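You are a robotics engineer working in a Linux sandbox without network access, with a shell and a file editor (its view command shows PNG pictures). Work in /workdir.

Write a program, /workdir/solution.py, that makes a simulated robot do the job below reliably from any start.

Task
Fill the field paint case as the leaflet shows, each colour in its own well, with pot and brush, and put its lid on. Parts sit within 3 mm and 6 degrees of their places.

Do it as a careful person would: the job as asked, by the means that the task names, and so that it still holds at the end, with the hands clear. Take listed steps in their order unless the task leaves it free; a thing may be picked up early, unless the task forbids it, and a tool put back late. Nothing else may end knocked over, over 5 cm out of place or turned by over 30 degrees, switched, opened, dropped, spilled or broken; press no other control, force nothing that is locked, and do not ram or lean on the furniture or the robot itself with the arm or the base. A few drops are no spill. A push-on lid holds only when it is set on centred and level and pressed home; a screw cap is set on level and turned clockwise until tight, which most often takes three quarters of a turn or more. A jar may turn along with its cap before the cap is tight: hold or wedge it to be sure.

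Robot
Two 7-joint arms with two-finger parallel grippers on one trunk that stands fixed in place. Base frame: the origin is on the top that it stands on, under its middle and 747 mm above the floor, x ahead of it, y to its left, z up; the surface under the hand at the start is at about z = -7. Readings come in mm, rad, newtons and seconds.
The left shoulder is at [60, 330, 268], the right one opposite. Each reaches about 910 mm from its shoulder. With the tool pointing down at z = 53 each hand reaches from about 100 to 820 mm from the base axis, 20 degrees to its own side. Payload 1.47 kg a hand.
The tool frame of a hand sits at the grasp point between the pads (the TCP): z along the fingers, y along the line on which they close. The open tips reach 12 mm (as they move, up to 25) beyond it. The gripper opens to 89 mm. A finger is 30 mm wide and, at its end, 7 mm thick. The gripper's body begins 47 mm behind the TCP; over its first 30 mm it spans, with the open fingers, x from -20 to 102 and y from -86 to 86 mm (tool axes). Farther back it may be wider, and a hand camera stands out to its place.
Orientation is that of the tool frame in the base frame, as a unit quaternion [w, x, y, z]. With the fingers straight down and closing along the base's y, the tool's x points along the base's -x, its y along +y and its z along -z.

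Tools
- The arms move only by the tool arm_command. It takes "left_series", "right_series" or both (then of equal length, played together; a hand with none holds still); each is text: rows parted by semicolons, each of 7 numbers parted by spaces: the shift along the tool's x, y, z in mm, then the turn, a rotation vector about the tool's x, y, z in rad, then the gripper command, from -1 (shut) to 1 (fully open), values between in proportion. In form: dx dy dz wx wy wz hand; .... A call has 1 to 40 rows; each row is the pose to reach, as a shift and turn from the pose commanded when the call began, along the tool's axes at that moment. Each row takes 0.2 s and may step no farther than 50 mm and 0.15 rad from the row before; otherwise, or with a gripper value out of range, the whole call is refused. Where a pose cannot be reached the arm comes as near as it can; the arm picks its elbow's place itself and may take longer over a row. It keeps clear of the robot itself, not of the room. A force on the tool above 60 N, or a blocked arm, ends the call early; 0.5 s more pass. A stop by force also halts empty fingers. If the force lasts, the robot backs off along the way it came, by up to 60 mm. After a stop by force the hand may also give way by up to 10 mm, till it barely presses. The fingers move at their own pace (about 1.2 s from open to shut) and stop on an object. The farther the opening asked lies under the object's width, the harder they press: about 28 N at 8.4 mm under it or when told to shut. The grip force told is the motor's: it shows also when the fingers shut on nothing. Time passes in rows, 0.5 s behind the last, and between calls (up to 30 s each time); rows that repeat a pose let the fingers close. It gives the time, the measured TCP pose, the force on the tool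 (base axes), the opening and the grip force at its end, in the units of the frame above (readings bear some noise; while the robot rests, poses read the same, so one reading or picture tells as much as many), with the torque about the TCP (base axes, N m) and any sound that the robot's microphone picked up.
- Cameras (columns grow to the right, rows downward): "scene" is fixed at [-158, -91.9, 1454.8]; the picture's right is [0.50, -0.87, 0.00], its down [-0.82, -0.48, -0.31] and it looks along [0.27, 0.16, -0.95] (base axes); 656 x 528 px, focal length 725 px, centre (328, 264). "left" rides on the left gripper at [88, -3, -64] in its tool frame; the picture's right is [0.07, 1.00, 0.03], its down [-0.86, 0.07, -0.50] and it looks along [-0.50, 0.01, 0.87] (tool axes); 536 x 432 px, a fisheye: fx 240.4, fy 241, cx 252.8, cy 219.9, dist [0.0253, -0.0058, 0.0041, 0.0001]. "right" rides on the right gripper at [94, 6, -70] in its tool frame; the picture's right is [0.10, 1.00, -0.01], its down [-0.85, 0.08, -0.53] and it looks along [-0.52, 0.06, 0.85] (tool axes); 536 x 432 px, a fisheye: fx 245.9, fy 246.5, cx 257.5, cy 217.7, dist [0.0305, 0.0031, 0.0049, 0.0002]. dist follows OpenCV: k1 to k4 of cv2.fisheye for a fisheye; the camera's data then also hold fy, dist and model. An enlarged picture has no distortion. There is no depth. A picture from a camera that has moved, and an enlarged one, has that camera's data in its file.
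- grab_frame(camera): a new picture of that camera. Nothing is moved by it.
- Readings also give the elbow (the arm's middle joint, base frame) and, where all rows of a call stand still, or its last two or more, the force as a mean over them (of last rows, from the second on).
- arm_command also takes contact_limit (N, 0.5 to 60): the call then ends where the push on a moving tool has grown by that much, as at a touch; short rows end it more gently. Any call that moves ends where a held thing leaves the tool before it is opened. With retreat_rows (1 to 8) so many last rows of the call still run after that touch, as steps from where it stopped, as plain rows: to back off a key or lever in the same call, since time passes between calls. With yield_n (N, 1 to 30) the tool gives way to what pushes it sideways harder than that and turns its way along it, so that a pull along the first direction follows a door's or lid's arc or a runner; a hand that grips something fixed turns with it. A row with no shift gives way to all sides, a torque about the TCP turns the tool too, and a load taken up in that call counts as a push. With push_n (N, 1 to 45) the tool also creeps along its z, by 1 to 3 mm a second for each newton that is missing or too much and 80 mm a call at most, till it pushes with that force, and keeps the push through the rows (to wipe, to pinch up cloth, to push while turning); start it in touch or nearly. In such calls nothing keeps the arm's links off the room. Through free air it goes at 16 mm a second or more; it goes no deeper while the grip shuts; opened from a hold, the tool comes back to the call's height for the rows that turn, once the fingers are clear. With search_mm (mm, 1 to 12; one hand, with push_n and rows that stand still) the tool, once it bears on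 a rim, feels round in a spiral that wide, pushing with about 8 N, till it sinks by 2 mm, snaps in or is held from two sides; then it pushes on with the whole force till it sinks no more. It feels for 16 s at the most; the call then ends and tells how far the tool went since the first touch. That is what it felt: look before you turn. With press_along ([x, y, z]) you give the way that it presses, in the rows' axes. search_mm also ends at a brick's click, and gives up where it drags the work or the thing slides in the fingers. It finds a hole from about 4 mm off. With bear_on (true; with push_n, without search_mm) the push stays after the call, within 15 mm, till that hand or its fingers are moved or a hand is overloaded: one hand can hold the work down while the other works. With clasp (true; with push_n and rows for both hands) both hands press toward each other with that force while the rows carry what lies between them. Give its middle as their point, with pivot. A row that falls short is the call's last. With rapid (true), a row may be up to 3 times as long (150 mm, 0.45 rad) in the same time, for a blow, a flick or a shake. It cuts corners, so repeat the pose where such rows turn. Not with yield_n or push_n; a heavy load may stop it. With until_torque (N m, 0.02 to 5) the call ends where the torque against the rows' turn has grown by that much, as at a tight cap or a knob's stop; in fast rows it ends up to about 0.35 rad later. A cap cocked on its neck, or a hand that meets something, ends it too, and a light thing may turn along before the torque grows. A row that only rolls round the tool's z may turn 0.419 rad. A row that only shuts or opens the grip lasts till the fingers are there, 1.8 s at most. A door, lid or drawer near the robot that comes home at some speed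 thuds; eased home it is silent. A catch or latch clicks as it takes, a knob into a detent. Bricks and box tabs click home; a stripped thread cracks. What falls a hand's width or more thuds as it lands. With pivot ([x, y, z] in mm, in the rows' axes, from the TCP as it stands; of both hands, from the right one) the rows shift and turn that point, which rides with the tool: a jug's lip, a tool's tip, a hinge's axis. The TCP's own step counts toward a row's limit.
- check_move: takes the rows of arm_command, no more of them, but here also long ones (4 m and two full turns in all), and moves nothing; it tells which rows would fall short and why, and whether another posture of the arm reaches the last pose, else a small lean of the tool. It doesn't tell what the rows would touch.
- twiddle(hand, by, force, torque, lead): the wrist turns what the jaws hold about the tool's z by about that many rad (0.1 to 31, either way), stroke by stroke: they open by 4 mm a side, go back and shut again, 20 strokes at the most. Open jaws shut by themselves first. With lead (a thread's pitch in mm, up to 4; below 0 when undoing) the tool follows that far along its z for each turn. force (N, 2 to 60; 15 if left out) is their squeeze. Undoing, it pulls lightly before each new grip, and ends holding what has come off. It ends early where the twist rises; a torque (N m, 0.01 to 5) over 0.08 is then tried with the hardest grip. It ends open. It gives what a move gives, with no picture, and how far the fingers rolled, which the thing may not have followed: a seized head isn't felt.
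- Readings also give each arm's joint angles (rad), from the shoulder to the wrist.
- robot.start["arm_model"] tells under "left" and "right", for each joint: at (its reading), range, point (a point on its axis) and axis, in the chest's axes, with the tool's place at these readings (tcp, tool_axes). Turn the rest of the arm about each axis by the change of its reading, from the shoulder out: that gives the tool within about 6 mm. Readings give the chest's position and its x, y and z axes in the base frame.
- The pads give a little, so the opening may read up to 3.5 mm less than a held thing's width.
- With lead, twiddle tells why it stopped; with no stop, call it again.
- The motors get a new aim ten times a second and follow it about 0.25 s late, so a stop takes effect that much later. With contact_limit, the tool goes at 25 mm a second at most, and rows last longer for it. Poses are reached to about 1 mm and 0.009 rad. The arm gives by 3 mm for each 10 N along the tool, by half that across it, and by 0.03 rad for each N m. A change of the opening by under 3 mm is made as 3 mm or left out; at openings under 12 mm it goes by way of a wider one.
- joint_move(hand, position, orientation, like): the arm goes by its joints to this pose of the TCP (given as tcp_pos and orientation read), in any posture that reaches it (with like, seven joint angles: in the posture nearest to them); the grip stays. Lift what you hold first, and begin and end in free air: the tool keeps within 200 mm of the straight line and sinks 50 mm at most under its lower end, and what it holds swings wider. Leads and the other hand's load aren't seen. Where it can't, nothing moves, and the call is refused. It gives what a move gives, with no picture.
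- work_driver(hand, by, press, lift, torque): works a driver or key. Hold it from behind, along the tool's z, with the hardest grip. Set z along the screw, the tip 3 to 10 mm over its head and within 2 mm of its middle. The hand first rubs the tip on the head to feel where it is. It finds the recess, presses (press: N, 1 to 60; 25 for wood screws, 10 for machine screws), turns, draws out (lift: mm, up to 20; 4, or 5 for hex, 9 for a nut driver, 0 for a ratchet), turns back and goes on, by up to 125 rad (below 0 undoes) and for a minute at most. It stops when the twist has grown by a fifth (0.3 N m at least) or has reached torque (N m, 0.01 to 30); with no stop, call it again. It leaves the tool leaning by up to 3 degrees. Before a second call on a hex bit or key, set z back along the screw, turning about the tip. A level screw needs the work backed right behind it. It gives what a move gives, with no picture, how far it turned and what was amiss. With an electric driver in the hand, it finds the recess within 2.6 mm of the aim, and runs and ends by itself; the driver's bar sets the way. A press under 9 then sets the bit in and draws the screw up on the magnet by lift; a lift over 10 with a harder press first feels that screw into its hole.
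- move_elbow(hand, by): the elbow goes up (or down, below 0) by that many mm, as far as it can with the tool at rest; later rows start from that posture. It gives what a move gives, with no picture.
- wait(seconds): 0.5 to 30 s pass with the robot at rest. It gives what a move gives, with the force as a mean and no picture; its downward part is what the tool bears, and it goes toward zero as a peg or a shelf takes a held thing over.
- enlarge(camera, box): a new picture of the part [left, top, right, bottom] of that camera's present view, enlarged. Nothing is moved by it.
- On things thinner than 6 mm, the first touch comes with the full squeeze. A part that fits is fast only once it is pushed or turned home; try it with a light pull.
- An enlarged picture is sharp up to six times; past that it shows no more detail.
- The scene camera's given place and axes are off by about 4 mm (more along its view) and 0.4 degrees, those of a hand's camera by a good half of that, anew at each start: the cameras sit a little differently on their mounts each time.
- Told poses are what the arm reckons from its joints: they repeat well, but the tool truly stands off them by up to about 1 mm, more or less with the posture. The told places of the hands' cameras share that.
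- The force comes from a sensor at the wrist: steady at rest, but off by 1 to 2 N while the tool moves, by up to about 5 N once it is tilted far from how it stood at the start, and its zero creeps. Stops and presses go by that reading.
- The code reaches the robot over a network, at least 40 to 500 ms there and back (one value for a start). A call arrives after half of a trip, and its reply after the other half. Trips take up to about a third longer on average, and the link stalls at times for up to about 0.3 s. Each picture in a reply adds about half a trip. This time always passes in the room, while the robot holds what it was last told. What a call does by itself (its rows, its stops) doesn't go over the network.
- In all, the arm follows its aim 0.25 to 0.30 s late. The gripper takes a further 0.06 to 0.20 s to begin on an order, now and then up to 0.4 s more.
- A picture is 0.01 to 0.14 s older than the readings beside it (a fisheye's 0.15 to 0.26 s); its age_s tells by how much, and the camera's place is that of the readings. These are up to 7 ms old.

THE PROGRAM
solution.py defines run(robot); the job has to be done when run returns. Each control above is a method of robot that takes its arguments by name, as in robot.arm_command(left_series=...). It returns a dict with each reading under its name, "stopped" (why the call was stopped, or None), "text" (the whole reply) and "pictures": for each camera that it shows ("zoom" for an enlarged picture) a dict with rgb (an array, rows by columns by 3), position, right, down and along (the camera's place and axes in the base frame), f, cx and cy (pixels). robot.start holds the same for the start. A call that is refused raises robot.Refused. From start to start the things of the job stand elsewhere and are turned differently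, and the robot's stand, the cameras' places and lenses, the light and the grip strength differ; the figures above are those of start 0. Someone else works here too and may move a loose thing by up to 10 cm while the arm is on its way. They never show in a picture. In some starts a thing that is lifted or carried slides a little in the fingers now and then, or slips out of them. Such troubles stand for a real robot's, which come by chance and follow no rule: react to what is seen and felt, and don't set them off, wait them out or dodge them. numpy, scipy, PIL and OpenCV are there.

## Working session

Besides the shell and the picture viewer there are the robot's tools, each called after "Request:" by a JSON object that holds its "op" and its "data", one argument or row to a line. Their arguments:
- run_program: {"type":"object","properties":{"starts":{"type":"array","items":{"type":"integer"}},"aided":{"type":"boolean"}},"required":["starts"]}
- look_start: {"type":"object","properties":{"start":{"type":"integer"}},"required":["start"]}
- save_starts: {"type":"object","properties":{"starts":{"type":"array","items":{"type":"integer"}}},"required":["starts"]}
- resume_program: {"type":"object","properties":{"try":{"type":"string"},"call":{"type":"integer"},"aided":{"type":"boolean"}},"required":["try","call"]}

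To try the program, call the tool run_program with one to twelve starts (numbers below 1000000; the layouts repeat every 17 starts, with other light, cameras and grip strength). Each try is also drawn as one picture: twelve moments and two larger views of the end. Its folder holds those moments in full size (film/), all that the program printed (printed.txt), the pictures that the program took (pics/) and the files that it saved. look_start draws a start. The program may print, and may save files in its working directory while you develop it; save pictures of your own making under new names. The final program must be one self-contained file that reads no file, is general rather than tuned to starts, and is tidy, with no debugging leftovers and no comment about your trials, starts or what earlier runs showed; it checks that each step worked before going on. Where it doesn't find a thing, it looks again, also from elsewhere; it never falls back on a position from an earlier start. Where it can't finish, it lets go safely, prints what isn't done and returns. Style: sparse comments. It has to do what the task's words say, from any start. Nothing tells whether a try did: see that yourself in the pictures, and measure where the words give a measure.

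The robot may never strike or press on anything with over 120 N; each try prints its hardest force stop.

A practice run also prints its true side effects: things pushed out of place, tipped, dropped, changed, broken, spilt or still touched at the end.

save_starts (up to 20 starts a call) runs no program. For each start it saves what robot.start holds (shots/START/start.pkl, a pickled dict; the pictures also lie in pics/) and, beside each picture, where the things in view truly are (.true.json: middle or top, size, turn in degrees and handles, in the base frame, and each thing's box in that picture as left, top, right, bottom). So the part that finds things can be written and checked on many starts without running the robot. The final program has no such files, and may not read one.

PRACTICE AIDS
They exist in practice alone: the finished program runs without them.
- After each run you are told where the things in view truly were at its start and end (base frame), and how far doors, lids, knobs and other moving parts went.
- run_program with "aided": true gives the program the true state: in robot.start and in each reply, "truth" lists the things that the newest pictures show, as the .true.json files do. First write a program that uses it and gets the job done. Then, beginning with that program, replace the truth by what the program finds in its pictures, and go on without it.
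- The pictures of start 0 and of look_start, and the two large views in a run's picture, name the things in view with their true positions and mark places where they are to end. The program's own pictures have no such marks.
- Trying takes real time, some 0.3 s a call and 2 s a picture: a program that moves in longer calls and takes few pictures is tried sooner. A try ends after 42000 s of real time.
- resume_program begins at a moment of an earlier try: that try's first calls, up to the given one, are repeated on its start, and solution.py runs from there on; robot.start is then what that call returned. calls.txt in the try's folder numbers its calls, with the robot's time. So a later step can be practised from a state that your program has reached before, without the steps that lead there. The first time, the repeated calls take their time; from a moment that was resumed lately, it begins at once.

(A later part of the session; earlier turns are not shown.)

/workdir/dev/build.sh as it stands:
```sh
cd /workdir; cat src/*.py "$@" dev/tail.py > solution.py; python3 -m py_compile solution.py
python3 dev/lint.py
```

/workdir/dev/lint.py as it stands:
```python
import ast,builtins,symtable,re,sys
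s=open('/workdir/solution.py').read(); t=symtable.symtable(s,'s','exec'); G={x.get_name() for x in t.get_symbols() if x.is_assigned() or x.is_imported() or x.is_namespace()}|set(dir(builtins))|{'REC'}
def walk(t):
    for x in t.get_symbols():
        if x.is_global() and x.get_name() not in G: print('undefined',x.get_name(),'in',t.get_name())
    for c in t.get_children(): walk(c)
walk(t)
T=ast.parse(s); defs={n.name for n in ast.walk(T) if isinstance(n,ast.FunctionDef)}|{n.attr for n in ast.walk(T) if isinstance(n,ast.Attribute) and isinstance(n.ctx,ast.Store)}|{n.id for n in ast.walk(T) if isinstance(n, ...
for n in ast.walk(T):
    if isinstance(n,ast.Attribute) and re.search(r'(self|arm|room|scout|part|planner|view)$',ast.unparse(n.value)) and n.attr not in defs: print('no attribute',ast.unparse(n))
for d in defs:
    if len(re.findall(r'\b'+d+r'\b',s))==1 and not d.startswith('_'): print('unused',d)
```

```bash
cd /workdir && sh dev/build.sh && wc -l src/*.py solution.py
```

```text
   175 src/a_core.py
   186 src/b_view.py
   185 src/c_arm.py
   125 src/d_shapes.py
   194 src/e_find.py
   290 src/f_parts.py
   274 src/g_room.py
   297 src/h_scout.py
   367 src/i_job.py
  2132 solution.py
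  4225 total
```

```bash
cd /workdir && cat src/a_core.py src/b_view.py src/c_arm.py
```

```text
"""Fill the field paint case as its leaflet shows and put the lid on.

Lengths are in mm. Shapes are nominal; their common scale is measured on the case.
"""
import itertools
from collections import Counter, namedtuple
from contextlib import suppress
from functools import cached_property

import cv2
import numpy as np
from scipy.optimize import least_squares, linear_sum_assignment
from scipy.spatial.transform import Rotation

X, Y, Z = np.eye(3)
FINGERS_DOWN = np.diag([-1.0, 1.0, -1.0])
FULL_GAP = 88.8


class Trouble(Exception):
    """A step did not work, and may be tried again."""


class Cramped(Trouble):
    """The fingers have no room around a part."""


class GiveUp(Exception):
    """Trying the same step again is of no use."""


# ---------------------------------------------------------------- geometry

def turn(vector):
    return cv2.Rodrigues(np.asarray(vector, float))[0]


def about(axis, degrees):
    return turn(axis * np.radians(degrees))


def turn_vector(matrix):
    return Rotation.from_matrix(matrix).as_rotvec()


def norm(vectors):
    return np.linalg.norm(vectors, axis=-1)


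def unit(vectors):
    return vectors / np.maximum(norm(vectors), 1e-9)[..., None]


def wrap(degrees):
    return (degrees + 180) % 360 - 180


def bearing(vector):
    return np.degrees(np.arctan2(vector[1], vector[0]))


def grid(*values):
    return np.array(list(itertools.product(*values)), float)


def corners(low, high):
    return grid(*zip(low, high))


class Pose:
    def __init__(self, p=(0, 0, 0), R=np.eye(3)):
        self.p, self.R = np.array(p, float), R

    def __call__(self, points):
        return np.asarray(points, float) @ self.R.T + self.p

    def __matmul__(self, other):
        return Pose(self(other.p), self.R @ other.R)

    def __add__(self, shift):
        return Pose(self.p + shift, self.R)

    @property
    def inv(self):
        return Pose(-self.p @ self.R, self.R.T)

    @property
    def yaw(self):
        return bearing(self.R[:, 1]) - 90

    @property
    def tilt(self):
        return np.degrees(np.arccos(np.clip(self.R[2, 2], -1, 1)))

    def levelled(self):
        return Pose(self.p, about(Z, self.yaw))

    def spun(self, degrees):
        return Pose(self.p, self.R @ about(Z, degrees))

    def backed(self, length):
        return self + -length * self.R[:, 2]

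    def at_height(self, z):
        return Pose([*self.p[:2], z], self.R)

    def apart(self, other):
        """Distance in mm and angle in degrees."""
        return norm(other.p - self.p), np.degrees(norm(turn_vector(self.R.T @ other.R)))

    def near(self, other, mm, degrees):
        length, angle = self.apart(other)
        return length <= mm and angle <= degrees

    def toward(self, other, part):
        return Pose(self.p + part * (other.p - self.p), self.R @ turn(part * turn_vector(self.R.T @ other.R)))


def steps(start, goals, mm=40.0, degrees=8.0):
    path = []
    for goal in goals:
        length, angle = start.apart(goal)
        count = max(1, int(np.ceil(max(length / mm, angle / degrees))))
        path += [start.toward(goal, (k + 1) / count) for k in range(count)]
        start = goal
    return path


def tip_reach(gap):
    """How far the finger tips stand beyond the TCP; they swing on 55 mm links."""
    return np.sqrt(55.0 ** 2 - (35.5 - (FULL_GAP - gap) / 2) ** 2) - 30.0


def finger_boxes(gap, spread=0.0):
    """The room that the fingers take at this gap, and while each opens by spread."""
    tip, half = tip_reach(gap), gap / 2
    boxes = []
    for side in (-1, 1):
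        for width, thick, back, front in ((15, 7, 8, 0), (15, 14, 38, 8), (16, 20, 52, 38), (17, 34, 75, 52)):
            inner, outer = sorted((side * half, side * (half + thick + spread)))
            boxes.append(([-width, inner, tip - back], [width, outer, tip - front]))
    return boxes


PALM_BOX = ([-24, -58, -80], [24, 58, -45])
HAND_BOXES = [PALM_BOX, ([-42, -62, -150], [42, 62, -78]), ([-48, -48, -290], [48, 48, -150]),
              ([70, -30, -108], [126, 30, -52]), ([30, -14, -138], [84, 14, -76])]


def blocks(boxes, pose=Pose()):
    """Boxes (low, high) of that frame, each as its middle, half size and three axes."""
    low, high = np.array(boxes, float).transpose(1, 0, 2)
    axes = np.tile(pose.R.T, (len(low), 1, 1))
    return np.concatenate([pose((low + high) / 2)[:, None], (high - low)[:, None] / 2, axes], 1)


def round_boxes(radius, low, high):
    return [([-a * radius, -b * radius, low], [a * radius, b * radius, high])
            for a, b in ((1, 0.45), (0.8, 0.8), (0.45, 1))]


def clearance(first, second, most=20.0):
    """A lower bound on the distance between two sets of blocks; below 0 where they overlap."""
    def gaps(a, b, axes):
        extent = sum((abs(axes @ block[:, 2:].transpose(0, 2, 1)) * block[:, 1:2]).sum(2) for block in (a, b))
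        return (abs((axes * (a[:, :1] - b[:, :1])).sum(2)) - extent).max(1)

    a, b = np.repeat(first, len(second), 0), np.tile(second, (len(first), 1, 1))
    by_faces = gaps(a, b, np.concatenate([a[:, 2:], b[:, 2:]], 1))
    close = by_faces < most
    a, b = a[close], b[close]
    by_edges = gaps(a, b, unit(np.cross(a[:, 2:, None], b[:, None, 2:]).reshape(-1, 9, 3) + 1e-6))
    return np.maximum(by_faces[close], by_edges).min(initial=most)


# ---------------------------------------------------------------- pictures and outlines

class View:
    """An enlarged (pinhole) picture with the camera's and the tool's pose."""

    def __init__(self, picture, camera, tool):
        self.rgb = cv2.GaussianBlur(np.asarray(picture["rgb"], np.float32), (0, 0), 0.7)
        self.camera, self.tool, self.f = camera, tool, picture["f"]
        self.centre = np.array([picture["cx"], picture["cy"]]) - 0.5
        self.hidden = np.zeros(self.rgb.shape[:2], np.uint8)

    @cached_property
    def white(self):
        return self.rgb.min(2)

    @cached_property
    def bright(self):
        return 100 * np.log(self.rgb[..., :2].mean(2) + 20)

    @cached_property
    def blue(self):
        return self.rgb[..., 2] - 0.92 * self.rgb[..., 0]

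    @cached_property
    def red(self):
        return 200 * np.maximum(self.rgb[..., 0] - 1.3 * self.rgb[..., 1], 0) / (self.rgb[..., 0] + 60)

    @cached_property
    def gold(self):
        return 200 * np.maximum(self.rgb[..., 1] - 1.2 * self.rgb[..., 2], 0) / (self.rgb[..., 1] + 150)

    @cached_property
    def warm(self):
        return 200 * (self.rgb[..., 0] - self.rgb[..., 2]) / (self.rgb[..., 0] + self.rgb[..., 2] + 20)

    def project(self, points, camera=None):
        local = (camera or self.camera).inv(points)
        return local[..., :2] / np.maximum(local[..., 2:], 1.0) * self.f + self.centre

    def rays(self, pixels):
        flat = (np.asarray(pixels, float) - self.centre) / self.f
        return np.concatenate([flat, np.ones_like(flat[..., :1])], -1) @ self.camera.R.T

    def on_level(self, pixels, z):
        rays = self.rays(pixels)
        return self.camera.p + rays * (z - self.camera.p[2]) / np.minimum(rays[..., 2:], -0.05)

    def density(self, points):
        """Pixels per mm at these points."""
        return self.f / np.maximum(self.camera.inv(points)[..., 2], 20.0)

    def hide(self, points, margin=2.0):
        hull = cv2.convexHull(np.clip(self.project(points), -4000, 4000).astype(np.int32))
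        cv2.fillConvexPoly(self.hidden, hull, 1)
        cv2.polylines(self.hidden, [hull], True, 1, max(1, int(2 * margin * self.density(points.mean(0)))))

    def hide_boxes(self, boxes, pose, margin=2.0):
        for box in boxes:
            self.hide(pose(corners(*box)), margin)

    def shows(self, pixels):
        at = np.round(pixels).astype(int)
        inside = np.clip(at, 0, np.array(self.hidden.shape[::-1]) - 1)
        return (at == inside).all(-1) & (self.hidden[inside[..., 1], inside[..., 0]] == 0)

    def colours(self, points):
        pixels = self.project(points)
        return sample(self.rgb, pixels[None])[0][self.shows(pixels)]


def sample(image, pixels):
    pixels = pixels.astype(np.float32)
    return cv2.remap(image, pixels[..., 0], pixels[..., 1], cv2.INTER_LINEAR, borderMode=cv2.BORDER_REPLICATE)


def rectangle(size, centre=(0, 0), step=3.0, trim=1.5):
    """Points along a level rectangle, each with its outward normal."""
    half = np.array([*size, 0]) / 2
    for out in (X, Y, -X, -Y):
        along = np.cross(Z, out)
        length = abs(half @ along) - trim
        for t in np.linspace(-length, length, max(2, int(2 * length / step) + 1)):
            yield np.array([*centre, 0]) + out * half + t * along, out


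def circle(radius, centre=(0, 0), count=36):
    for k in range(count):
        out = about(Z, 360 * k / count) @ X
        yield np.array([*centre, 0]) + radius * out, out


FREE = (30, 30, 30, 40, 40, 40)
LEVEL = (30, 30, 30, 0.01, 0.01, 40)
RESTING = (30, 30, 0.01, 0.01, 0.01, 40)
SLIDING = (30, 30, 0.01, 0.01, 0.01, 0.01)


class Outline:
    """The edges of a thing, as steps in one feature of the picture."""

    def __init__(self, feature, scale, contrast=5.0, signed=True):
        self.feature, self.scale, self.contrast, self.signed = feature, scale, contrast, signed
        self.rows = []

    def add(self, point, along, rise, *faces):
        """The feature grows toward rise; each face (normal, least cosine) has to look at the camera."""
        faces = [*faces, (Z, -2), (Z, -2)][:2]
        self.rows.append(np.hstack([point * self.scale, along, rise, *faces[0], *faces[1]]))

    def level_edge(self, point, out, z, rise, *faces):
        self.add(point + z * Z, np.cross(Z, out), rise, *faces)

    def wall(self, ring, facing, rise, z_seen, z_unseen):
        """An upright wall bounds the feature at one height if it is seen, else at another."""
        for point, out in ring:
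            self.level_edge(point, out, z_seen, rise * out, (facing * out, 0))
            self.level_edge(point, out, z_unseen, rise * out, (-facing * out, 0))

    @cached_property
    def table(self):
        return np.array(self.rows)

    def visible(self, eye):
        rows = self.table
        look = unit(eye - rows[:, :3])
        rows = rows[((look * rows[:, 9:12]).sum(1) > rows[:, 12]) & ((look * rows[:, 13:16]).sum(1) > rows[:, 16])]
        return rows[:, :3], rows[:, 3:6], rows[:, 6:9]

    def match(self, view, pose, reach):
        """Model points, the edge pixels found for them, the edges' normals, and how many were sought."""
        points, along, rise = self.visible(pose.inv(view.camera.p))
        pixels = view.project(pose(points))
        shown = view.shows(pixels)
        points, along, rise, pixels = points[shown], along[shown], rise[shown], pixels[shown]
        if not len(points):
            return points, pixels, pixels, 0
        normals = unit(view.project(pose(points + 0.1 * along)) - pixels)[:, ::-1] * [-1, 1]
        normals *= np.sign(((view.project(pose(points + 0.1 * rise)) - pixels) * normals).sum(1))[:, None]
        span = np.clip(reach * view.density(pose(points)), 1.6, 60)[:, None]
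        offsets = np.arange(-np.ceil(span.max()) - 2, np.ceil(span.max()) + 2.1, 0.5)
        lines = pixels[:, None] + offsets[:, None] * normals[:, None]
        beside = 1.5 * normals[:, None, ::-1] * [-1, 1]
        values = sum(sample(getattr(view, self.feature), lines + k * beside) for k in (-1, 0, 1)) / 3
        slope = values[:, 4:] - values[:, :-4]
        slope = slope if self.signed else abs(slope)
        before, here, after, offsets = slope[:, :-2], slope[:, 1:-1], slope[:, 2:], offsets[3:-3]
        peak = (here >= before) & (here > after) & (here > self.contrast) & (abs(offsets) <= span)
        worth = here * (peak & view.shows(lines[:, 3:-3])) * (1 - 0.5 * (offsets / span) ** 2)
        best = np.arange(len(points)), worth.argmax(1)
        bend = np.minimum(before[best] - 2 * here[best] + after[best], -1e-6)
        shift = offsets[best[1]] + 0.25 * (before[best] - after[best]) / bend
        found = worth[best] > 0
        return points[found], (pixels + shift[:, None] * normals)[found], normals[found], len(points)

    def fit(self, views, guess, reaches, give=FREE, fewest=20):
        """The pose that lays the edges on the pictures, and the share of them that is borne out.

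        give tells how freely the pose may leave the guess: mm along, degrees about the base axes.
        """
        pose = guess
        stiffness = np.diag(1 / np.r_[give[:3], np.radians(give[3:])] ** 2)
        for reach in reaches:
            matches = [(view, *self.match(view, pose, reach)) for view in views]
            if sum(len(match[1]) for match in matches) < fewest:
                return guess, 0.0
            for _ in range(4):
                misses, slopes, pixel = map(np.concatenate, zip(*(edge_misses(pose, *m[:4]) for m in matches)))
                weights = 1 / (1 + (misses / np.maximum(reach / 4, 0.4 * pixel)) ** 2)
                drift = np.r_[pose.p - guess.p, cv2.Rodrigues(pose.R @ guess.R.T)[0].ravel()]
                change = -np.linalg.solve((slopes.T * weights) @ slopes + stiffness,
                                          slopes.T @ (weights * misses) + stiffness @ drift)
                pose = Pose(pose.p + change[:3], turn(change[3:]) @ pose.R)
        close = (abs(misses) < 0.4 * reaches[-1] + 0.5 * pixel).sum()
        return pose, close / (sum(match[4] for match in matches) + fewest)


def edge_misses(pose, view, points, pixels, normals):
    """Misses across the edges in mm, their slopes by shift and turn, and the size of a pixel."""
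    world = pose(points)
    projected = view.project(world)
    pixel = 1 / view.density(world)
    depthward = -((projected - view.centre) * normals).sum(1) / view.f
    push = np.c_[normals, depthward] @ view.camera.R.T
    return ((projected - pixels) * normals).sum(1) * pixel, np.c_[push, np.cross(world - pose.p, push)], pixel


# ---------------------------------------------------------------- the arms

def camera_pose(picture):
    axes = np.array([picture["right"], picture["down"], picture["along"]], float).T
    return Pose(picture["position"], Rotation.from_matrix(axes).as_matrix())


class Arm:
    def __init__(self, robot, name):
        self.robot, self.name = robot, name
        model, chest = robot.start["arm_model"][name], np.array(robot.start["chest position"])
        self.rest, self.limits = np.array(model["at"]), np.array(model["range"])
        self.pivots, self.axes = np.array(model["point"]) + chest, unit(np.array(model["axis"]))
        self.shoulder, self.sense = self.pivots[0], np.sign(self.axes[0, 2])
        self.read(robot.start)
        self.rest_pose = self.aim = self.pose
        self.opening, self.parked, self.way_back = FULL_GAP, False, []
        self.part = self.held = self.width = None
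        self.overreach = 0.0
        self.lens = robot.start["pictures"][name]
        self.told_mount = self.mount = self.pose.inv @ camera_pose(self.lens)

    def read(self, reply):
        w, *xyz = reply[self.name + "_orientation"]
        self.pose = Pose(reply[self.name + "_tcp_pos"], Rotation.from_quat([*xyz, w]).as_matrix())
        self.joints = np.array(reply[self.name + "_joint angles"])
        self.force = np.array(reply[self.name + "_force"])
        self.gap = reply[self.name + "_finger_gap"]

    def forward(self, joints):
        """Tool pose, joint pivots and joint axes at these angles."""
        frame, pivots, axes = Pose(), [], []
        for pivot, axis, angle in zip(self.pivots, self.axes, joints - self.rest):
            pivots.append(frame(pivot))
            axes.append(frame.R @ axis)
            R = turn(axis * angle)
            frame = frame @ Pose(pivot - R @ pivot, R)
        return frame @ self.rest_pose, np.array(pivots), np.array(axes)

    def outward(self, point):
        """The tool's yaw that keeps the wrist mid-range, with the camera away from the shoulder."""
        return bearing(point - self.shoulder) + 180

    def solve(self, goal, margin=0.03):
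        """Joint angles for this tool pose with the elbow up, or None."""
        heading = bearing(goal.backed(250).p - self.shoulder)
        roll = wrap(heading + 180 - goal.yaw)
        joints = np.array([self.sense * np.radians(heading), 0, 0, 2.3, 0, 0.85, self.sense * np.radians(roll)])
        moving = [0, 1, 3, 4, 5, 6]
        for _ in range(25):
            pose, pivots, axes = self.forward(joints)
            miss = np.r_[(goal.p - pose.p) / 300, turn_vector(goal.R @ pose.R.T)]
            if norm(miss) < 1e-3:
                joints[6] = np.radians(wrap(np.degrees(joints[6])))
                inside = (joints > self.limits[:, 0] + margin) & (joints < self.limits[:, 1] - margin)
                return joints if inside.all() and abs(joints[6]) < 2.85 and joints[3] > 0.5 else None
            slopes = np.c_[np.cross(axes, pose.p - pivots) / 300, axes][moving].T
            change = np.linalg.solve(slopes.T @ slopes + 1e-3 * np.eye(6), slopes.T @ miss)
            joints[moving] += change / max(1.0, abs(change).max() / 0.5)
        return None

    def series(self, path, opening=None):
        grip = np.clip(2 * (opening or self.opening) / FULL_GAP - 1, -1, 1)
        rows = [self.aim.inv @ pose for pose in path]
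        text = ";".join(" ".join(f"{v:.5f}" for v in (*row.p, *turn_vector(row.R), grip)) for row in rows)
        return {self.name + "_series": text}

    def play(self, path, **options):
        """Run these rows; tells whether a contact limit ended them."""
        for first in range(0, len(path), 40):
            rows = path[first:first + 40]
            reply = self.robot.arm_command(**self.series(rows), **options)
            self.read(reply)
            stopped = reply["stopped"]
            if stopped and "row's line" in stopped:
                line = [self.aim] + steps(self.aim, rows, 0.2, 1.0)
                self.aim = min(line, key=lambda pose: norm(pose.p - self.pose.p))
                return True
            if stopped or not self.pose.near(rows[-1], 4 + 0.7 * norm(self.force), 4):
                self.aim = self.pose
                raise Trouble(stopped or f"the {self.name} hand fell short")
            self.aim = rows[-1]
        return False

    def move(self, *goals, mm=30.0, degrees=8.0, **options):
        return self.play(steps(self.aim, goals, mm, degrees), **options)

    def approach(self, goal):
        if self.move(goal, mm=5.0, contact_limit=7):
            raise Trouble(f"the {self.name} hand met something")

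    def pause(self):
        self.play([self.aim])

    def grip(self, opening):
        self.opening = float(np.clip(opening, 0, FULL_GAP))
        self.pause()

    def body(self, pose):
        """The blocks of the hand and its load."""
        hand = blocks(finger_boxes(self.gap) + HAND_BOXES, pose)
        return np.concatenate([hand, blocks(self.part.boxes, pose @ self.held)]) if self.part else hand

    def can_follow(self, path):
        """Whether the arm gets along these poses, clear of the robot itself."""
        path = path[::-1][::int(np.ceil(len(path) / 40))][::-1]
        try:
            return "fall short" not in self.robot.check_move(**self.series(path))["text"]
        except self.robot.Refused:
            return False

    def may_stand(self, pose, opening=None):
        """Whether any posture brings the tool there, clear of the robot itself."""
        return "no clear posture" not in self.robot.check_move(**self.series([pose], opening))["text"]

    def glide(self, poses, *onward):
        """Go along these poses by rows, if the arm can and gets onward from there; tells whether it went."""
        path = steps(self.aim, poses, mm=35)
        possible = self.can_follow([*path, *onward])
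        if possible:
            self.play(path)
        return possible

    def back_out(self):
        """A hand that went sideways into a narrow place leaves it the way it came."""
        way, self.way_back = self.way_back, []
        return bool(way) and self.glide(way)

    def swing(self, goal, joints):
        """Go by the joints, through free air; tells whether there was a way."""
        x, y, z, w = Rotation.from_matrix(goal.R).as_quat().tolist()
        try:
            reply = self.robot.joint_move(hand=self.name, position=goal.p.tolist(),
                                          orientation=[w, x, y, z], like=joints.tolist())
        except self.robot.Refused:
            return False
        self.read(reply)
        self.aim = goal
        if reply["stopped"] or not self.pose.near(goal, 5, 3):
            self.aim = self.pose
            raise Trouble(reply["stopped"] or f"the {self.name} hand fell short")
        return True

    def station(self, heading, radius, z):
        """A tool pose about the shoulder; the heading counts toward the other arm."""
        place = self.shoulder * [1, 1, 0] + radius * about(Z, self.sense * heading) @ X + z * Z
        return Pose(place, about(Z, self.outward(place)) @ FINGERS_DOWN)

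    def front_heading(self, pose):
        """The heading over the open table that is nearest to that of the pose."""
        return np.clip(self.sense * bearing(pose.p - self.shoulder), -60, 45)

    def viewpoint(self, target, distance, yaw, pitch, slant=18.0):
        """The tool pose whose camera has the target at this distance, slant degrees off the tool's axis."""
        R = about(Z, yaw) @ FINGERS_DOWN @ about(Y, pitch)
        return Pose(target - R @ (self.mount.p + distance * about(Y, -slant) @ Z), R)

    def fisheye(self, flat):
        radius = np.maximum(norm(flat), 1e-9)[:, None]
        angle = np.arctan(radius)
        bent = angle * (1 + sum(k * angle ** (2 * n + 2) for n, k in enumerate(self.lens["dist"])))
        return flat * bent / radius * [self.lens["f"], self.lens["fy"]] + [self.lens["cx"], self.lens["cy"]]

    def look(self, points, masked=True):
        """An enlarged picture that takes in these points, as far as the camera sees them."""
        local = (self.pose @ self.mount).inv(points)
        flat = np.clip(local[:, :2] / np.maximum(local[:, 2:], 1.0), [-1.3, -1.1], [1.3, 0.9])
        middle = (flat.min(0) + flat.max(0)) / 2
        half = np.maximum(np.ptp(flat, axis=0) / 2, 0.2)
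        return self.picture(middle - half, middle + half, masked)

    def picture(self, low, high, masked=True):
        a, b, c, d = self.fisheye(corners(low, high))
        rows, columns = self.lens["rgb"].shape[:2]
        box = max(a[0], b[0], 0), max(a[1], c[1], 0), min(c[0], d[0], columns), min(b[1], d[1], rows)
        picture = self.robot.enlarge(camera=self.name, box=[int(round(v)) for v in box])["pictures"]["zoom"]
        tool = camera_pose(picture) @ self.told_mount.inv
        view = View(picture, tool @ self.mount, tool)
        if masked:
            view.hide_boxes(finger_boxes(self.gap) + [PALM_BOX], tool)
        if masked and self.part:
            view.hide_boxes([(self.part.low, self.part.high)], tool @ self.held)
        return view
```

```bash
cd /workdir && cat src/d_shapes.py src/e_find.py
```

```text
# ---------------------------------------------------------------- the shapes

# Case frame: origin on the white insert, x toward the pot's well, y toward the first row.
CASE_OUTER, CASE_INNER = (246.0, 155.2), (236.8, 146.0)
CASE_TOP, CASE_FOOT, WELL_DEPTH = 17.6, 8.7, 3.4
WELL_SIZE = (21.05, 32.2)
WELLS = [(-97.58 + 26.52 * k, y) for y in (40.81, -9.28) for k in range(6)]
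SLOT, SLOT_SIZE = (-31.56, -50.0), (125.2, 11.66)
POT_WELL = (84.24, 15.25)
BOARD_SIZE, BOARD_THICK = (757.0, 312.5), 10.5
# Pans, pot and brush have their origin in the middle; the brush's x runs to its tip.
PAN_SIZE, CAKE_SIZE = (20.8, 32.05, 11.85), (18.75, 29.95)
CHAMFER_TOP, BAND_LOW, BAND_HIGH, PAN_RIM = -3.9, -1.45, 4.0, 5.2
POT_RADIUS, POT_BORE, POT_HEIGHT = 18.9, 16.0, 20.0
BRUSH_SIZE, HANDLE_RADIUS = (124.2, 11.3, 11.3), 5.25
FERRULE, FERRULE_END, TUFT_RADIUS = 21.2, 42.6, 3.6
# Lid frame: origin on top of the frame, under the knob.
LID_THICK, LID_FOOT = 4.3, 10.0
WINDOW_SIZE, WINDOW_X = (92.95, 127.15), 62.48
KNOB_SIZE = (15.1, 41.35, 19.0)
# The leaflet's picture from above, and the sheet about its middle.
PLAN_SCALE, PRINT_PALENESS = 0.44, 1.25
SHEET_BOX = ([-360, -70, -150], [90, 270, 6])


def case_outline(scale, filled=()):
    """Filled holds the seats (their places) whose edges are covered."""
    outline = Outline("blue", scale)
    holes = {well: rectangle(WELL_SIZE, well, 4) for well in WELLS}
    holes[SLOT], holes[POT_WELL] = rectangle(SLOT_SIZE, SLOT, 4), circle(POT_RADIUS, POT_WELL)
    for place, ring in holes.items():
        if all(norm(seat - place) > 5 for seat in filled):
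            outline.wall(ring, -1, -1, -WELL_DEPTH, 0)
    for point, out in rectangle(CASE_INNER, step=7, trim=12):
        outline.level_edge(point, out, CASE_TOP, out, (out, -0.25))
        outline.level_edge(point, out, 0, out, (-out, 0.55))
    for point, out in rectangle(CASE_OUTER, step=5, trim=5):
        outline.level_edge(point, out, CASE_TOP, -out, (-out, 0))
        outline.level_edge(point, out, 1 - CASE_FOOT, -out, (out, 0))
    return outline


def lid_outline(scale):
    outline = Outline("blue", scale)
    outline.wall(rectangle(CASE_OUTER, step=5, trim=5), 1, -1, -LID_THICK, 0)
    for side in (-1, 1):
        outline.wall(rectangle(WINDOW_SIZE, (side * WINDOW_X, 0), 5, 3), -1, 1, -0.5, 0)
    return outline


def board_outline(scale):
    outline = Outline("warm", scale, 3.0)
    for point, out in rectangle(BOARD_SIZE, step=8, trim=5):
        outline.level_edge(point, out, 0, out)
    return outline


def pan_outline(scale):
    outline = Outline("white", scale, 4.0)
    half = np.array(PAN_SIZE) / 2
    bottom = 0.3 - half[2]
    for point, out in rectangle(CAKE_SIZE, step=2):
        outline.level_edge(point, out, PAN_RIM, out, (Z, 0.2), (out, -0.3))
        outline.level_edge(point, out, PAN_RIM + 0.35, out, (Z + 0.75 * out, 0), (-out, 0.3))
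        outline.level_edge(point, out, -half[2], -out, (-Z, 0.6), (out, 0.15))
        outline.level_edge(point, out, -half[2], -out, (-Z, 0.2), (0.5 * Z - out, 0))
    for point, out in rectangle(PAN_SIZE[:2], step=2):
        outline.level_edge(point - 0.05 * out, out, PAN_RIM, -out, (Z + 0.75 * out, 0), (-out, 0))
        outline.level_edge(point, out, PAN_RIM, -Z, (-Z, 0), (out, 0.4))
        outline.level_edge(point + 0.2 * out, out, BAND_HIGH, Z - out, (Z, 0.5), (out, 0))
        outline.level_edge(point + 0.2 * out, out, BAND_HIGH, Z, (-Z, -0.5), (out, 0.4))
        outline.level_edge(point + 0.2 * out, out, BAND_LOW, -Z, (Z, -0.5), (out, 0.3))
        outline.level_edge(point + 0.2 * out, out, BAND_LOW, -Z - out, (-Z, 0.5), (out, 0))
        outline.level_edge(point, out, bottom, Z, (Z, 0), (out, 0.6))
        outline.level_edge(point, out, CHAMFER_TOP, -out, (out - 0.5 * Z, 0), (-out, 0))
    for out, side in itertools.product((X, Y, -X, -Y), (-1, 1)):
        end = side * np.cross(Z, out)
        for z in np.linspace(bottom + 0.8, BAND_LOW - 0.8, 3):
            outline.add((out + end) * half + z * Z, Z, -end, (out, 0.6), (-end, 0))
    return outline


def underside_outline(scale):
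    outline = Outline("white", scale, 4.0)
    for point, out in rectangle(np.add(CAKE_SIZE, 1.0), step=2):
        outline.level_edge(point, out, PAN_SIZE[2] / 2, -out)
    return outline


def pot_outline(scale):
    outline = Outline("bright", scale, 2.5, signed=False)
    for radius in (POT_RADIUS, POT_BORE):
        for point, out in circle(radius, count=72):
            outline.level_edge(point, out, POT_HEIGHT / 2 - 0.7, out, (Z, 0.4))
    return outline


def brush_outline(scale):
    """The red handle: its silhouette, its end and its border with the ferrule."""
    outline = Outline("red", scale, 6.0)
    end, radius = BRUSH_SIZE[0] / 2, HANDLE_RADIUS
    for angle in range(0, 360, 10):
        out = about(X, angle) @ Z
        for x in np.arange(8 - end, FERRULE - 2, 1.5):
            outline.add(x * X + radius * out, X, -out, (out, -0.087), (-out, -0.087))
        outline.add(FERRULE * X + radius * out, np.cross(X, out), -X, (out, 0.55))
        outline.add(-end * X + 0.62 * radius * out, np.cross(X, out), X, (out, 0.55), (X, 0))
        outline.add(-end * X + 0.62 * radius * out, np.cross(X, out), X, (-out, 0.55), (-X, 0.5))
    return outline


def ferrule_outline(scale):
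    outline = Outline("gold", scale, 4.0)
    for angle in range(0, 360, 10):
        out = about(X, angle) @ Z
        for x in np.arange(FERRULE + 2, FERRULE_END - 1, 1.5):
            radius = np.interp(x, (FERRULE + 11, FERRULE_END), (HANDLE_RADIUS, TUFT_RADIUS))
            outline.add(x * X + radius * out, X, -out, (out, -0.087), (-out, -0.087))
    for angle in range(0, 360, 4):
        out = about(X, angle) @ Z
        outline.add(FERRULE * X + HANDLE_RADIUS * out, np.cross(X, out), X, (out, 0.4))
        outline.add(FERRULE_END * X + TUFT_RADIUS * out, np.cross(X, out), -X, (out, 0.4))
    return outline


# ---------------------------------------------------------------- finding things

def directions(vectors, signed):
    """Where the sign of an edge is open, the angles are doubled."""
    x, y = vectors[..., 0], vectors[..., 1]
    return vectors if signed else np.stack([x * x - y * y, 2 * x * y], -1)


def plan_slopes(views, outline, z, low, high, cell):
    """Directions of the feature's slopes on a map of the level z, from all these views."""
    xs, ys = np.meshgrid(np.arange(low[0], high[0], cell), np.arange(low[1], high[1], cell))
    places = np.dstack([xs, ys, np.full_like(xs, z)])
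    total, count = np.zeros((*xs.shape, 2), np.float32), np.zeros(xs.shape, np.float32)
    for view in views:
        pixels = view.project(places)
        shown = cv2.erode(view.shows(pixels).astype(np.uint8), np.ones((5, 5)))
        if not shown.any():
            continue
        blur = 0.6 * cell * np.median(view.density(places[shown > 0]))
        level = sample(cv2.GaussianBlur(getattr(view, outline.feature), (0, 0), blur), pixels)
        slopes = np.dstack([cv2.Sobel(level, -1, 1, 0), cv2.Sobel(level, -1, 0, 1)]) / 4
        slopes /= np.hypot(norm(slopes), outline.contrast)[..., None]
        total += directions(slopes, outline.signed) * shown[..., None]
        count += shown
    return total / np.maximum(count, 1)[..., None]


def likely_places(views, outline, z, low, high, cell, yaws, count=4):
    """Level poses within these bounds at which the outline agrees best with the pictures."""
    points, _, rise = outline.visible(1e4 * Z)
    half = int(norm(points[:, :2]).max() / cell) + 2
    slopes = plan_slopes(views, outline, z + np.median(points[:, 2]),
                         np.subtract(low[:2], half * cell), np.add(high[:2], (half + 1) * cell), cell)
    best, best_yaw = -np.inf, 0.0
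    for yaw in yaws:
        R = about(Z, yaw)
        at = np.round(points @ R.T / cell).astype(int) + half
        stamp = np.zeros((2 * half + 1, 2 * half + 1, 2), np.float32)
        np.add.at(stamp, (at[:, 1], at[:, 0]), directions((rise @ R.T)[:, :2], outline.signed))
        score = cv2.matchTemplate(slopes, stamp, cv2.TM_CCORR)
        best, best_yaw = np.maximum(best, score), np.where(score > best, yaw, best_yaw)
    for _ in range(count):
        row, column = np.unravel_index(best.argmax(), best.shape)
        yield Pose([low[0] + column * cell, low[1] + row * cell, z], about(Z, best_yaw[row, column]))
        cv2.circle(best, (int(column), int(row)), int(14 / cell), -1e6, -1)


def best_of(fits):
    return max(fits, key=lambda fit: fit[1], default=(None, 0.0))


def four_corners(contour):
    hull = cv2.convexHull(contour).astype(np.float32)
    if len(hull) < 4:
        return None
    quad = cv2.approxPolyN(hull, 4).reshape(-1, 2)
    return quad if cv2.contourArea(contour) > 0.72 * cv2.contourArea(quad) else None


def even_patches(view, z):
    """Corners of the evenly coloured patches that could be a face of a pan."""
    density = view.density(view.on_level(np.array(view.hidden.shape[::-1]) / 2, z))
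    blur = max(0.3, 0.25 * density)
    tone = np.log(cv2.GaussianBlur(view.rgb, (0, 0), blur) + 50)
    slope = np.hypot(cv2.Sobel(tone, -1, 1, 0), cv2.Sobel(tone, -1, 0, 1)).max(2) * np.hypot(1, blur) / 8
    for limit in (0.045, 0.02):
        count, labels, boxes, middles = cv2.connectedComponentsWithStats(np.uint8(slope < limit), connectivity=4)
        areas = boxes[:, 4] / view.density(view.on_level(middles, z)) ** 2
        for label in np.flatnonzero((areas > 25) & (areas < 1200) & (np.arange(count) > 0)):
            patch = cv2.dilate(np.uint8(labels == label), np.ones((3, 3)), iterations=int(1.5 + blur))
            quad = four_corners(cv2.findContours(patch, cv2.RETR_EXTERNAL, cv2.CHAIN_APPROX_SIMPLE)[0][0])
            if quad is not None and view.shows(quad).all():
                yield quad


def pan_guesses(view, quad, floor, scale):
    """Poses of a pan on about this floor that would show such a patch."""
    half = np.array(PAN_SIZE) * scale / 2
    flat = view.on_level(quad, floor + 2 * half[2])
    sides = sorted([flat[1] - flat[0] + flat[2] - flat[3], flat[2] - flat[1] + flat[3] - flat[0]], key=norm)
    short, long = norm(np.array(sides)) / 2 / scale
    if not 13 < long < 48:
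        return
    face = Pose(flat.mean(0), about(Z, bearing(sides[1]) - 90))
    if 14 < short < 24 and 25 < long < 36:
        yield face + -half[2] * Z
        yield face @ Pose(-half[2] * Z, about(Y, 180))
    if short < 9:
        rise, R = (half[0], about(Y, 90)) if long > 27 else (half[1], about(Y, 90) @ about(Z, 90))
        band = Pose(view.on_level(quad, floor + 2 * rise).mean(0), face.R)
        for spin in (0, 180):
            yield band.spun(spin) @ Pose(-rise * Z, R) @ Pose(-(BAND_LOW + BAND_HIGH) / 2 * Z)
    if 6 < short < 34:
        cake = np.array([[1, 1, 0], [1, -1, 0], [-1, -1, 0], [-1, 1, 0]]) * [*CAKE_SIZE, 0] * scale / 2
        clockwise = quad if cv2.contourArea(quad, True) > 0 else quad[::-1]
        for first in (0, 1):
            image = (np.roll(clockwise, first, 0) - view.centre) / view.f
            for spin in cv2.solvePnPGeneric(cake, image, np.eye(3), None, flags=cv2.SOLVEPNP_IPPE)[1]:
                guess = Pose(face.p, view.camera.R @ turn(spin))
                misfit = norm(view.project(guess(cake)) - np.roll(clockwise, first, 0)).max()
                if misfit < 3 * view.density(face.p):
                    yield guess.backed(PAN_RIM * scale)


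def pan_colour(view, pose, scale):
    """The paint's colour as a share of the pan's own white, or None where too little shows."""
    look = unit(pose.inv(view.camera.p))
    if look[2] > 0.45:
        paint = grid(np.linspace(-7, 7, 5), np.linspace(-12, 12, 7), [PAN_RIM + 0.5])
        rim = rectangle(np.add(CAKE_SIZE, 1.15), step=2)
        white = [point + PAN_RIM * Z for point, out in rim if out @ look > -0.45]
    else:
        side = [point for point, out in rectangle(PAN_SIZE[:2], step=2, trim=3) if out @ look > 0.3]
        paint, white = [p + 1.3 * Z for p in side], [p - 3.2 * Z for p in side]
    if not len(white):
        return None
    paint, white = (view.colours(pose(np.multiply(points, scale))) for points in (paint, white))
    if min(len(paint), len(white)) < 5:
        return None
    return np.median(paint, 0) / np.maximum(np.median(white, 0), 1)


def colour_gaps(first, second):
    """Squared differences between two lists of colours, each trait in units of its scatter.

    Gloss and shade leave the hue alone when it is taken in linear light.
    """
    def traits(colours):
        light = np.power(colours, 2.2)
        tint = light - light.mean(1, keepdims=True)
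        return unit(tint), norm(tint) + 1e-3, np.min(colours, 1)

    (hue, strength, paleness), (other_hue, other_strength, other_paleness) = traits(first), traits(second)
    hue_scatter = 0.07 + 1e-3 / np.minimum(strength[:, None], other_strength) ** 2
    return ((norm(hue[:, None] - other_hue) / hue_scatter) ** 2
            + (np.log((strength[:, None] + 0.04) / (other_strength + 0.04)) / 0.3) ** 2
            + ((paleness[:, None] - other_paleness) / 0.12) ** 2)


def read_plan(view):
    """The leaflet's picture from above: the wells' colours, the brush's way round and the picture's pose."""
    frame = np.uint8(view.blue > 0.16 * view.rgb[..., 2] + np.median(view.blue[view.white > np.median(view.white)]) / 4)
    outer = np.float32([[-1, 1], [1, 1], [1, -1], [-1, -1]] * np.array(CASE_OUTER) / 2)
    found = []
    for contour in cv2.findContours(cv2.morphologyEx(frame, cv2.MORPH_CLOSE, np.ones((3, 3))),
                                    cv2.RETR_LIST, cv2.CHAIN_APPROX_SIMPLE)[0]:
        quad = four_corners(contour) if cv2.contourArea(contour) > 6000 else None
        if quad is None or not view.shows(quad).all():
            continue
        for first in range(4):
            image = np.roll(quad if cv2.contourArea(quad, True) > 0 else quad[::-1], first, 0)
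            mapping = cv2.getPerspectiveTransform(outer, image)

            def printed(xs, ys):
                places = grid(xs, ys).reshape(len(xs), len(ys), 2)
                return sample(view.rgb, cv2.perspectiveTransform(places, mapping))

            def tint(xs, ys):
                return printed(xs, ys) / np.maximum(printed(xs, [-36, -34, -32]).mean(1, keepdims=True), 1)

            columns = [np.array([c for c in x + np.linspace(-6, 6, 9) if abs(c) > 10]) for x, _ in WELLS]
            swatches = [tint(xs, y + np.linspace(-11, 11, 9)) for xs, (_, y) in zip(columns, WELLS)]
            colours = [np.median(swatch, (0, 1)) / PRINT_PALENESS for swatch in swatches]
            unevenness = np.mean([swatch.std(1).mean() for swatch in swatches])
            distinct = (colour_gaps(colours, colours) + np.eye(len(WELLS))).min() > 0.9
            if distinct and unevenness < 0.03:
                ends = [tint(SLOT[0] + side * np.linspace(30, 52, 6), [SLOT[1]]).mean((0, 1)) for side in (-1, 1)]
                tip_to_pot = ends[0][0] / ends[0][1] > ends[1][0] / ends[1][1]
                _, spin, shift = cv2.solvePnP(np.c_[outer, np.zeros(4)] * PLAN_SCALE, (image - view.centre) / view.f,
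                                              np.eye(3), None, flags=cv2.SOLVEPNP_IPPE)
                found.append(((colours, tip_to_pot, view.camera @ Pose(shift.ravel(), turn(spin))),
                              cv2.contourArea(quad)))
    return best_of(found)[0]


def calibrate(views, poses, mount, fitted_scale, scale):
    """The camera's true mount, the case's pose and (if not given) its scale, from several views of it."""
    outline, first = case_outline(fitted_scale), poses[0]
    matches = [outline.match(view, pose, 1.0)[:3] for view, pose in zip(views, poses)]

    def unpack(v):
        case = Pose(first.p + v[6:9], about(Z, first.yaw + v[9]))
        return mount @ Pose(v[:3], turn(v[3:6] / 100)), case, scale or 1 + v[10] / 100

    def misses(v):
        new_mount, case, size = unpack(v)
        rows = [((view.project(case(size / fitted_scale * points), view.tool @ new_mount) - pixels) * normals).sum(1)
                / view.density(first.p) for view, (points, pixels, normals) in zip(views, matches)]
        return np.concatenate(rows + [0.4 * v[:3], 2 * v[3:6], 0.01 * v[6:]])

    result = least_squares(misses, np.zeros(11), loss="soft_l1", f_scale=0.2)
    return *unpack(result.x), np.percentile(abs(result.fun), 88)
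```

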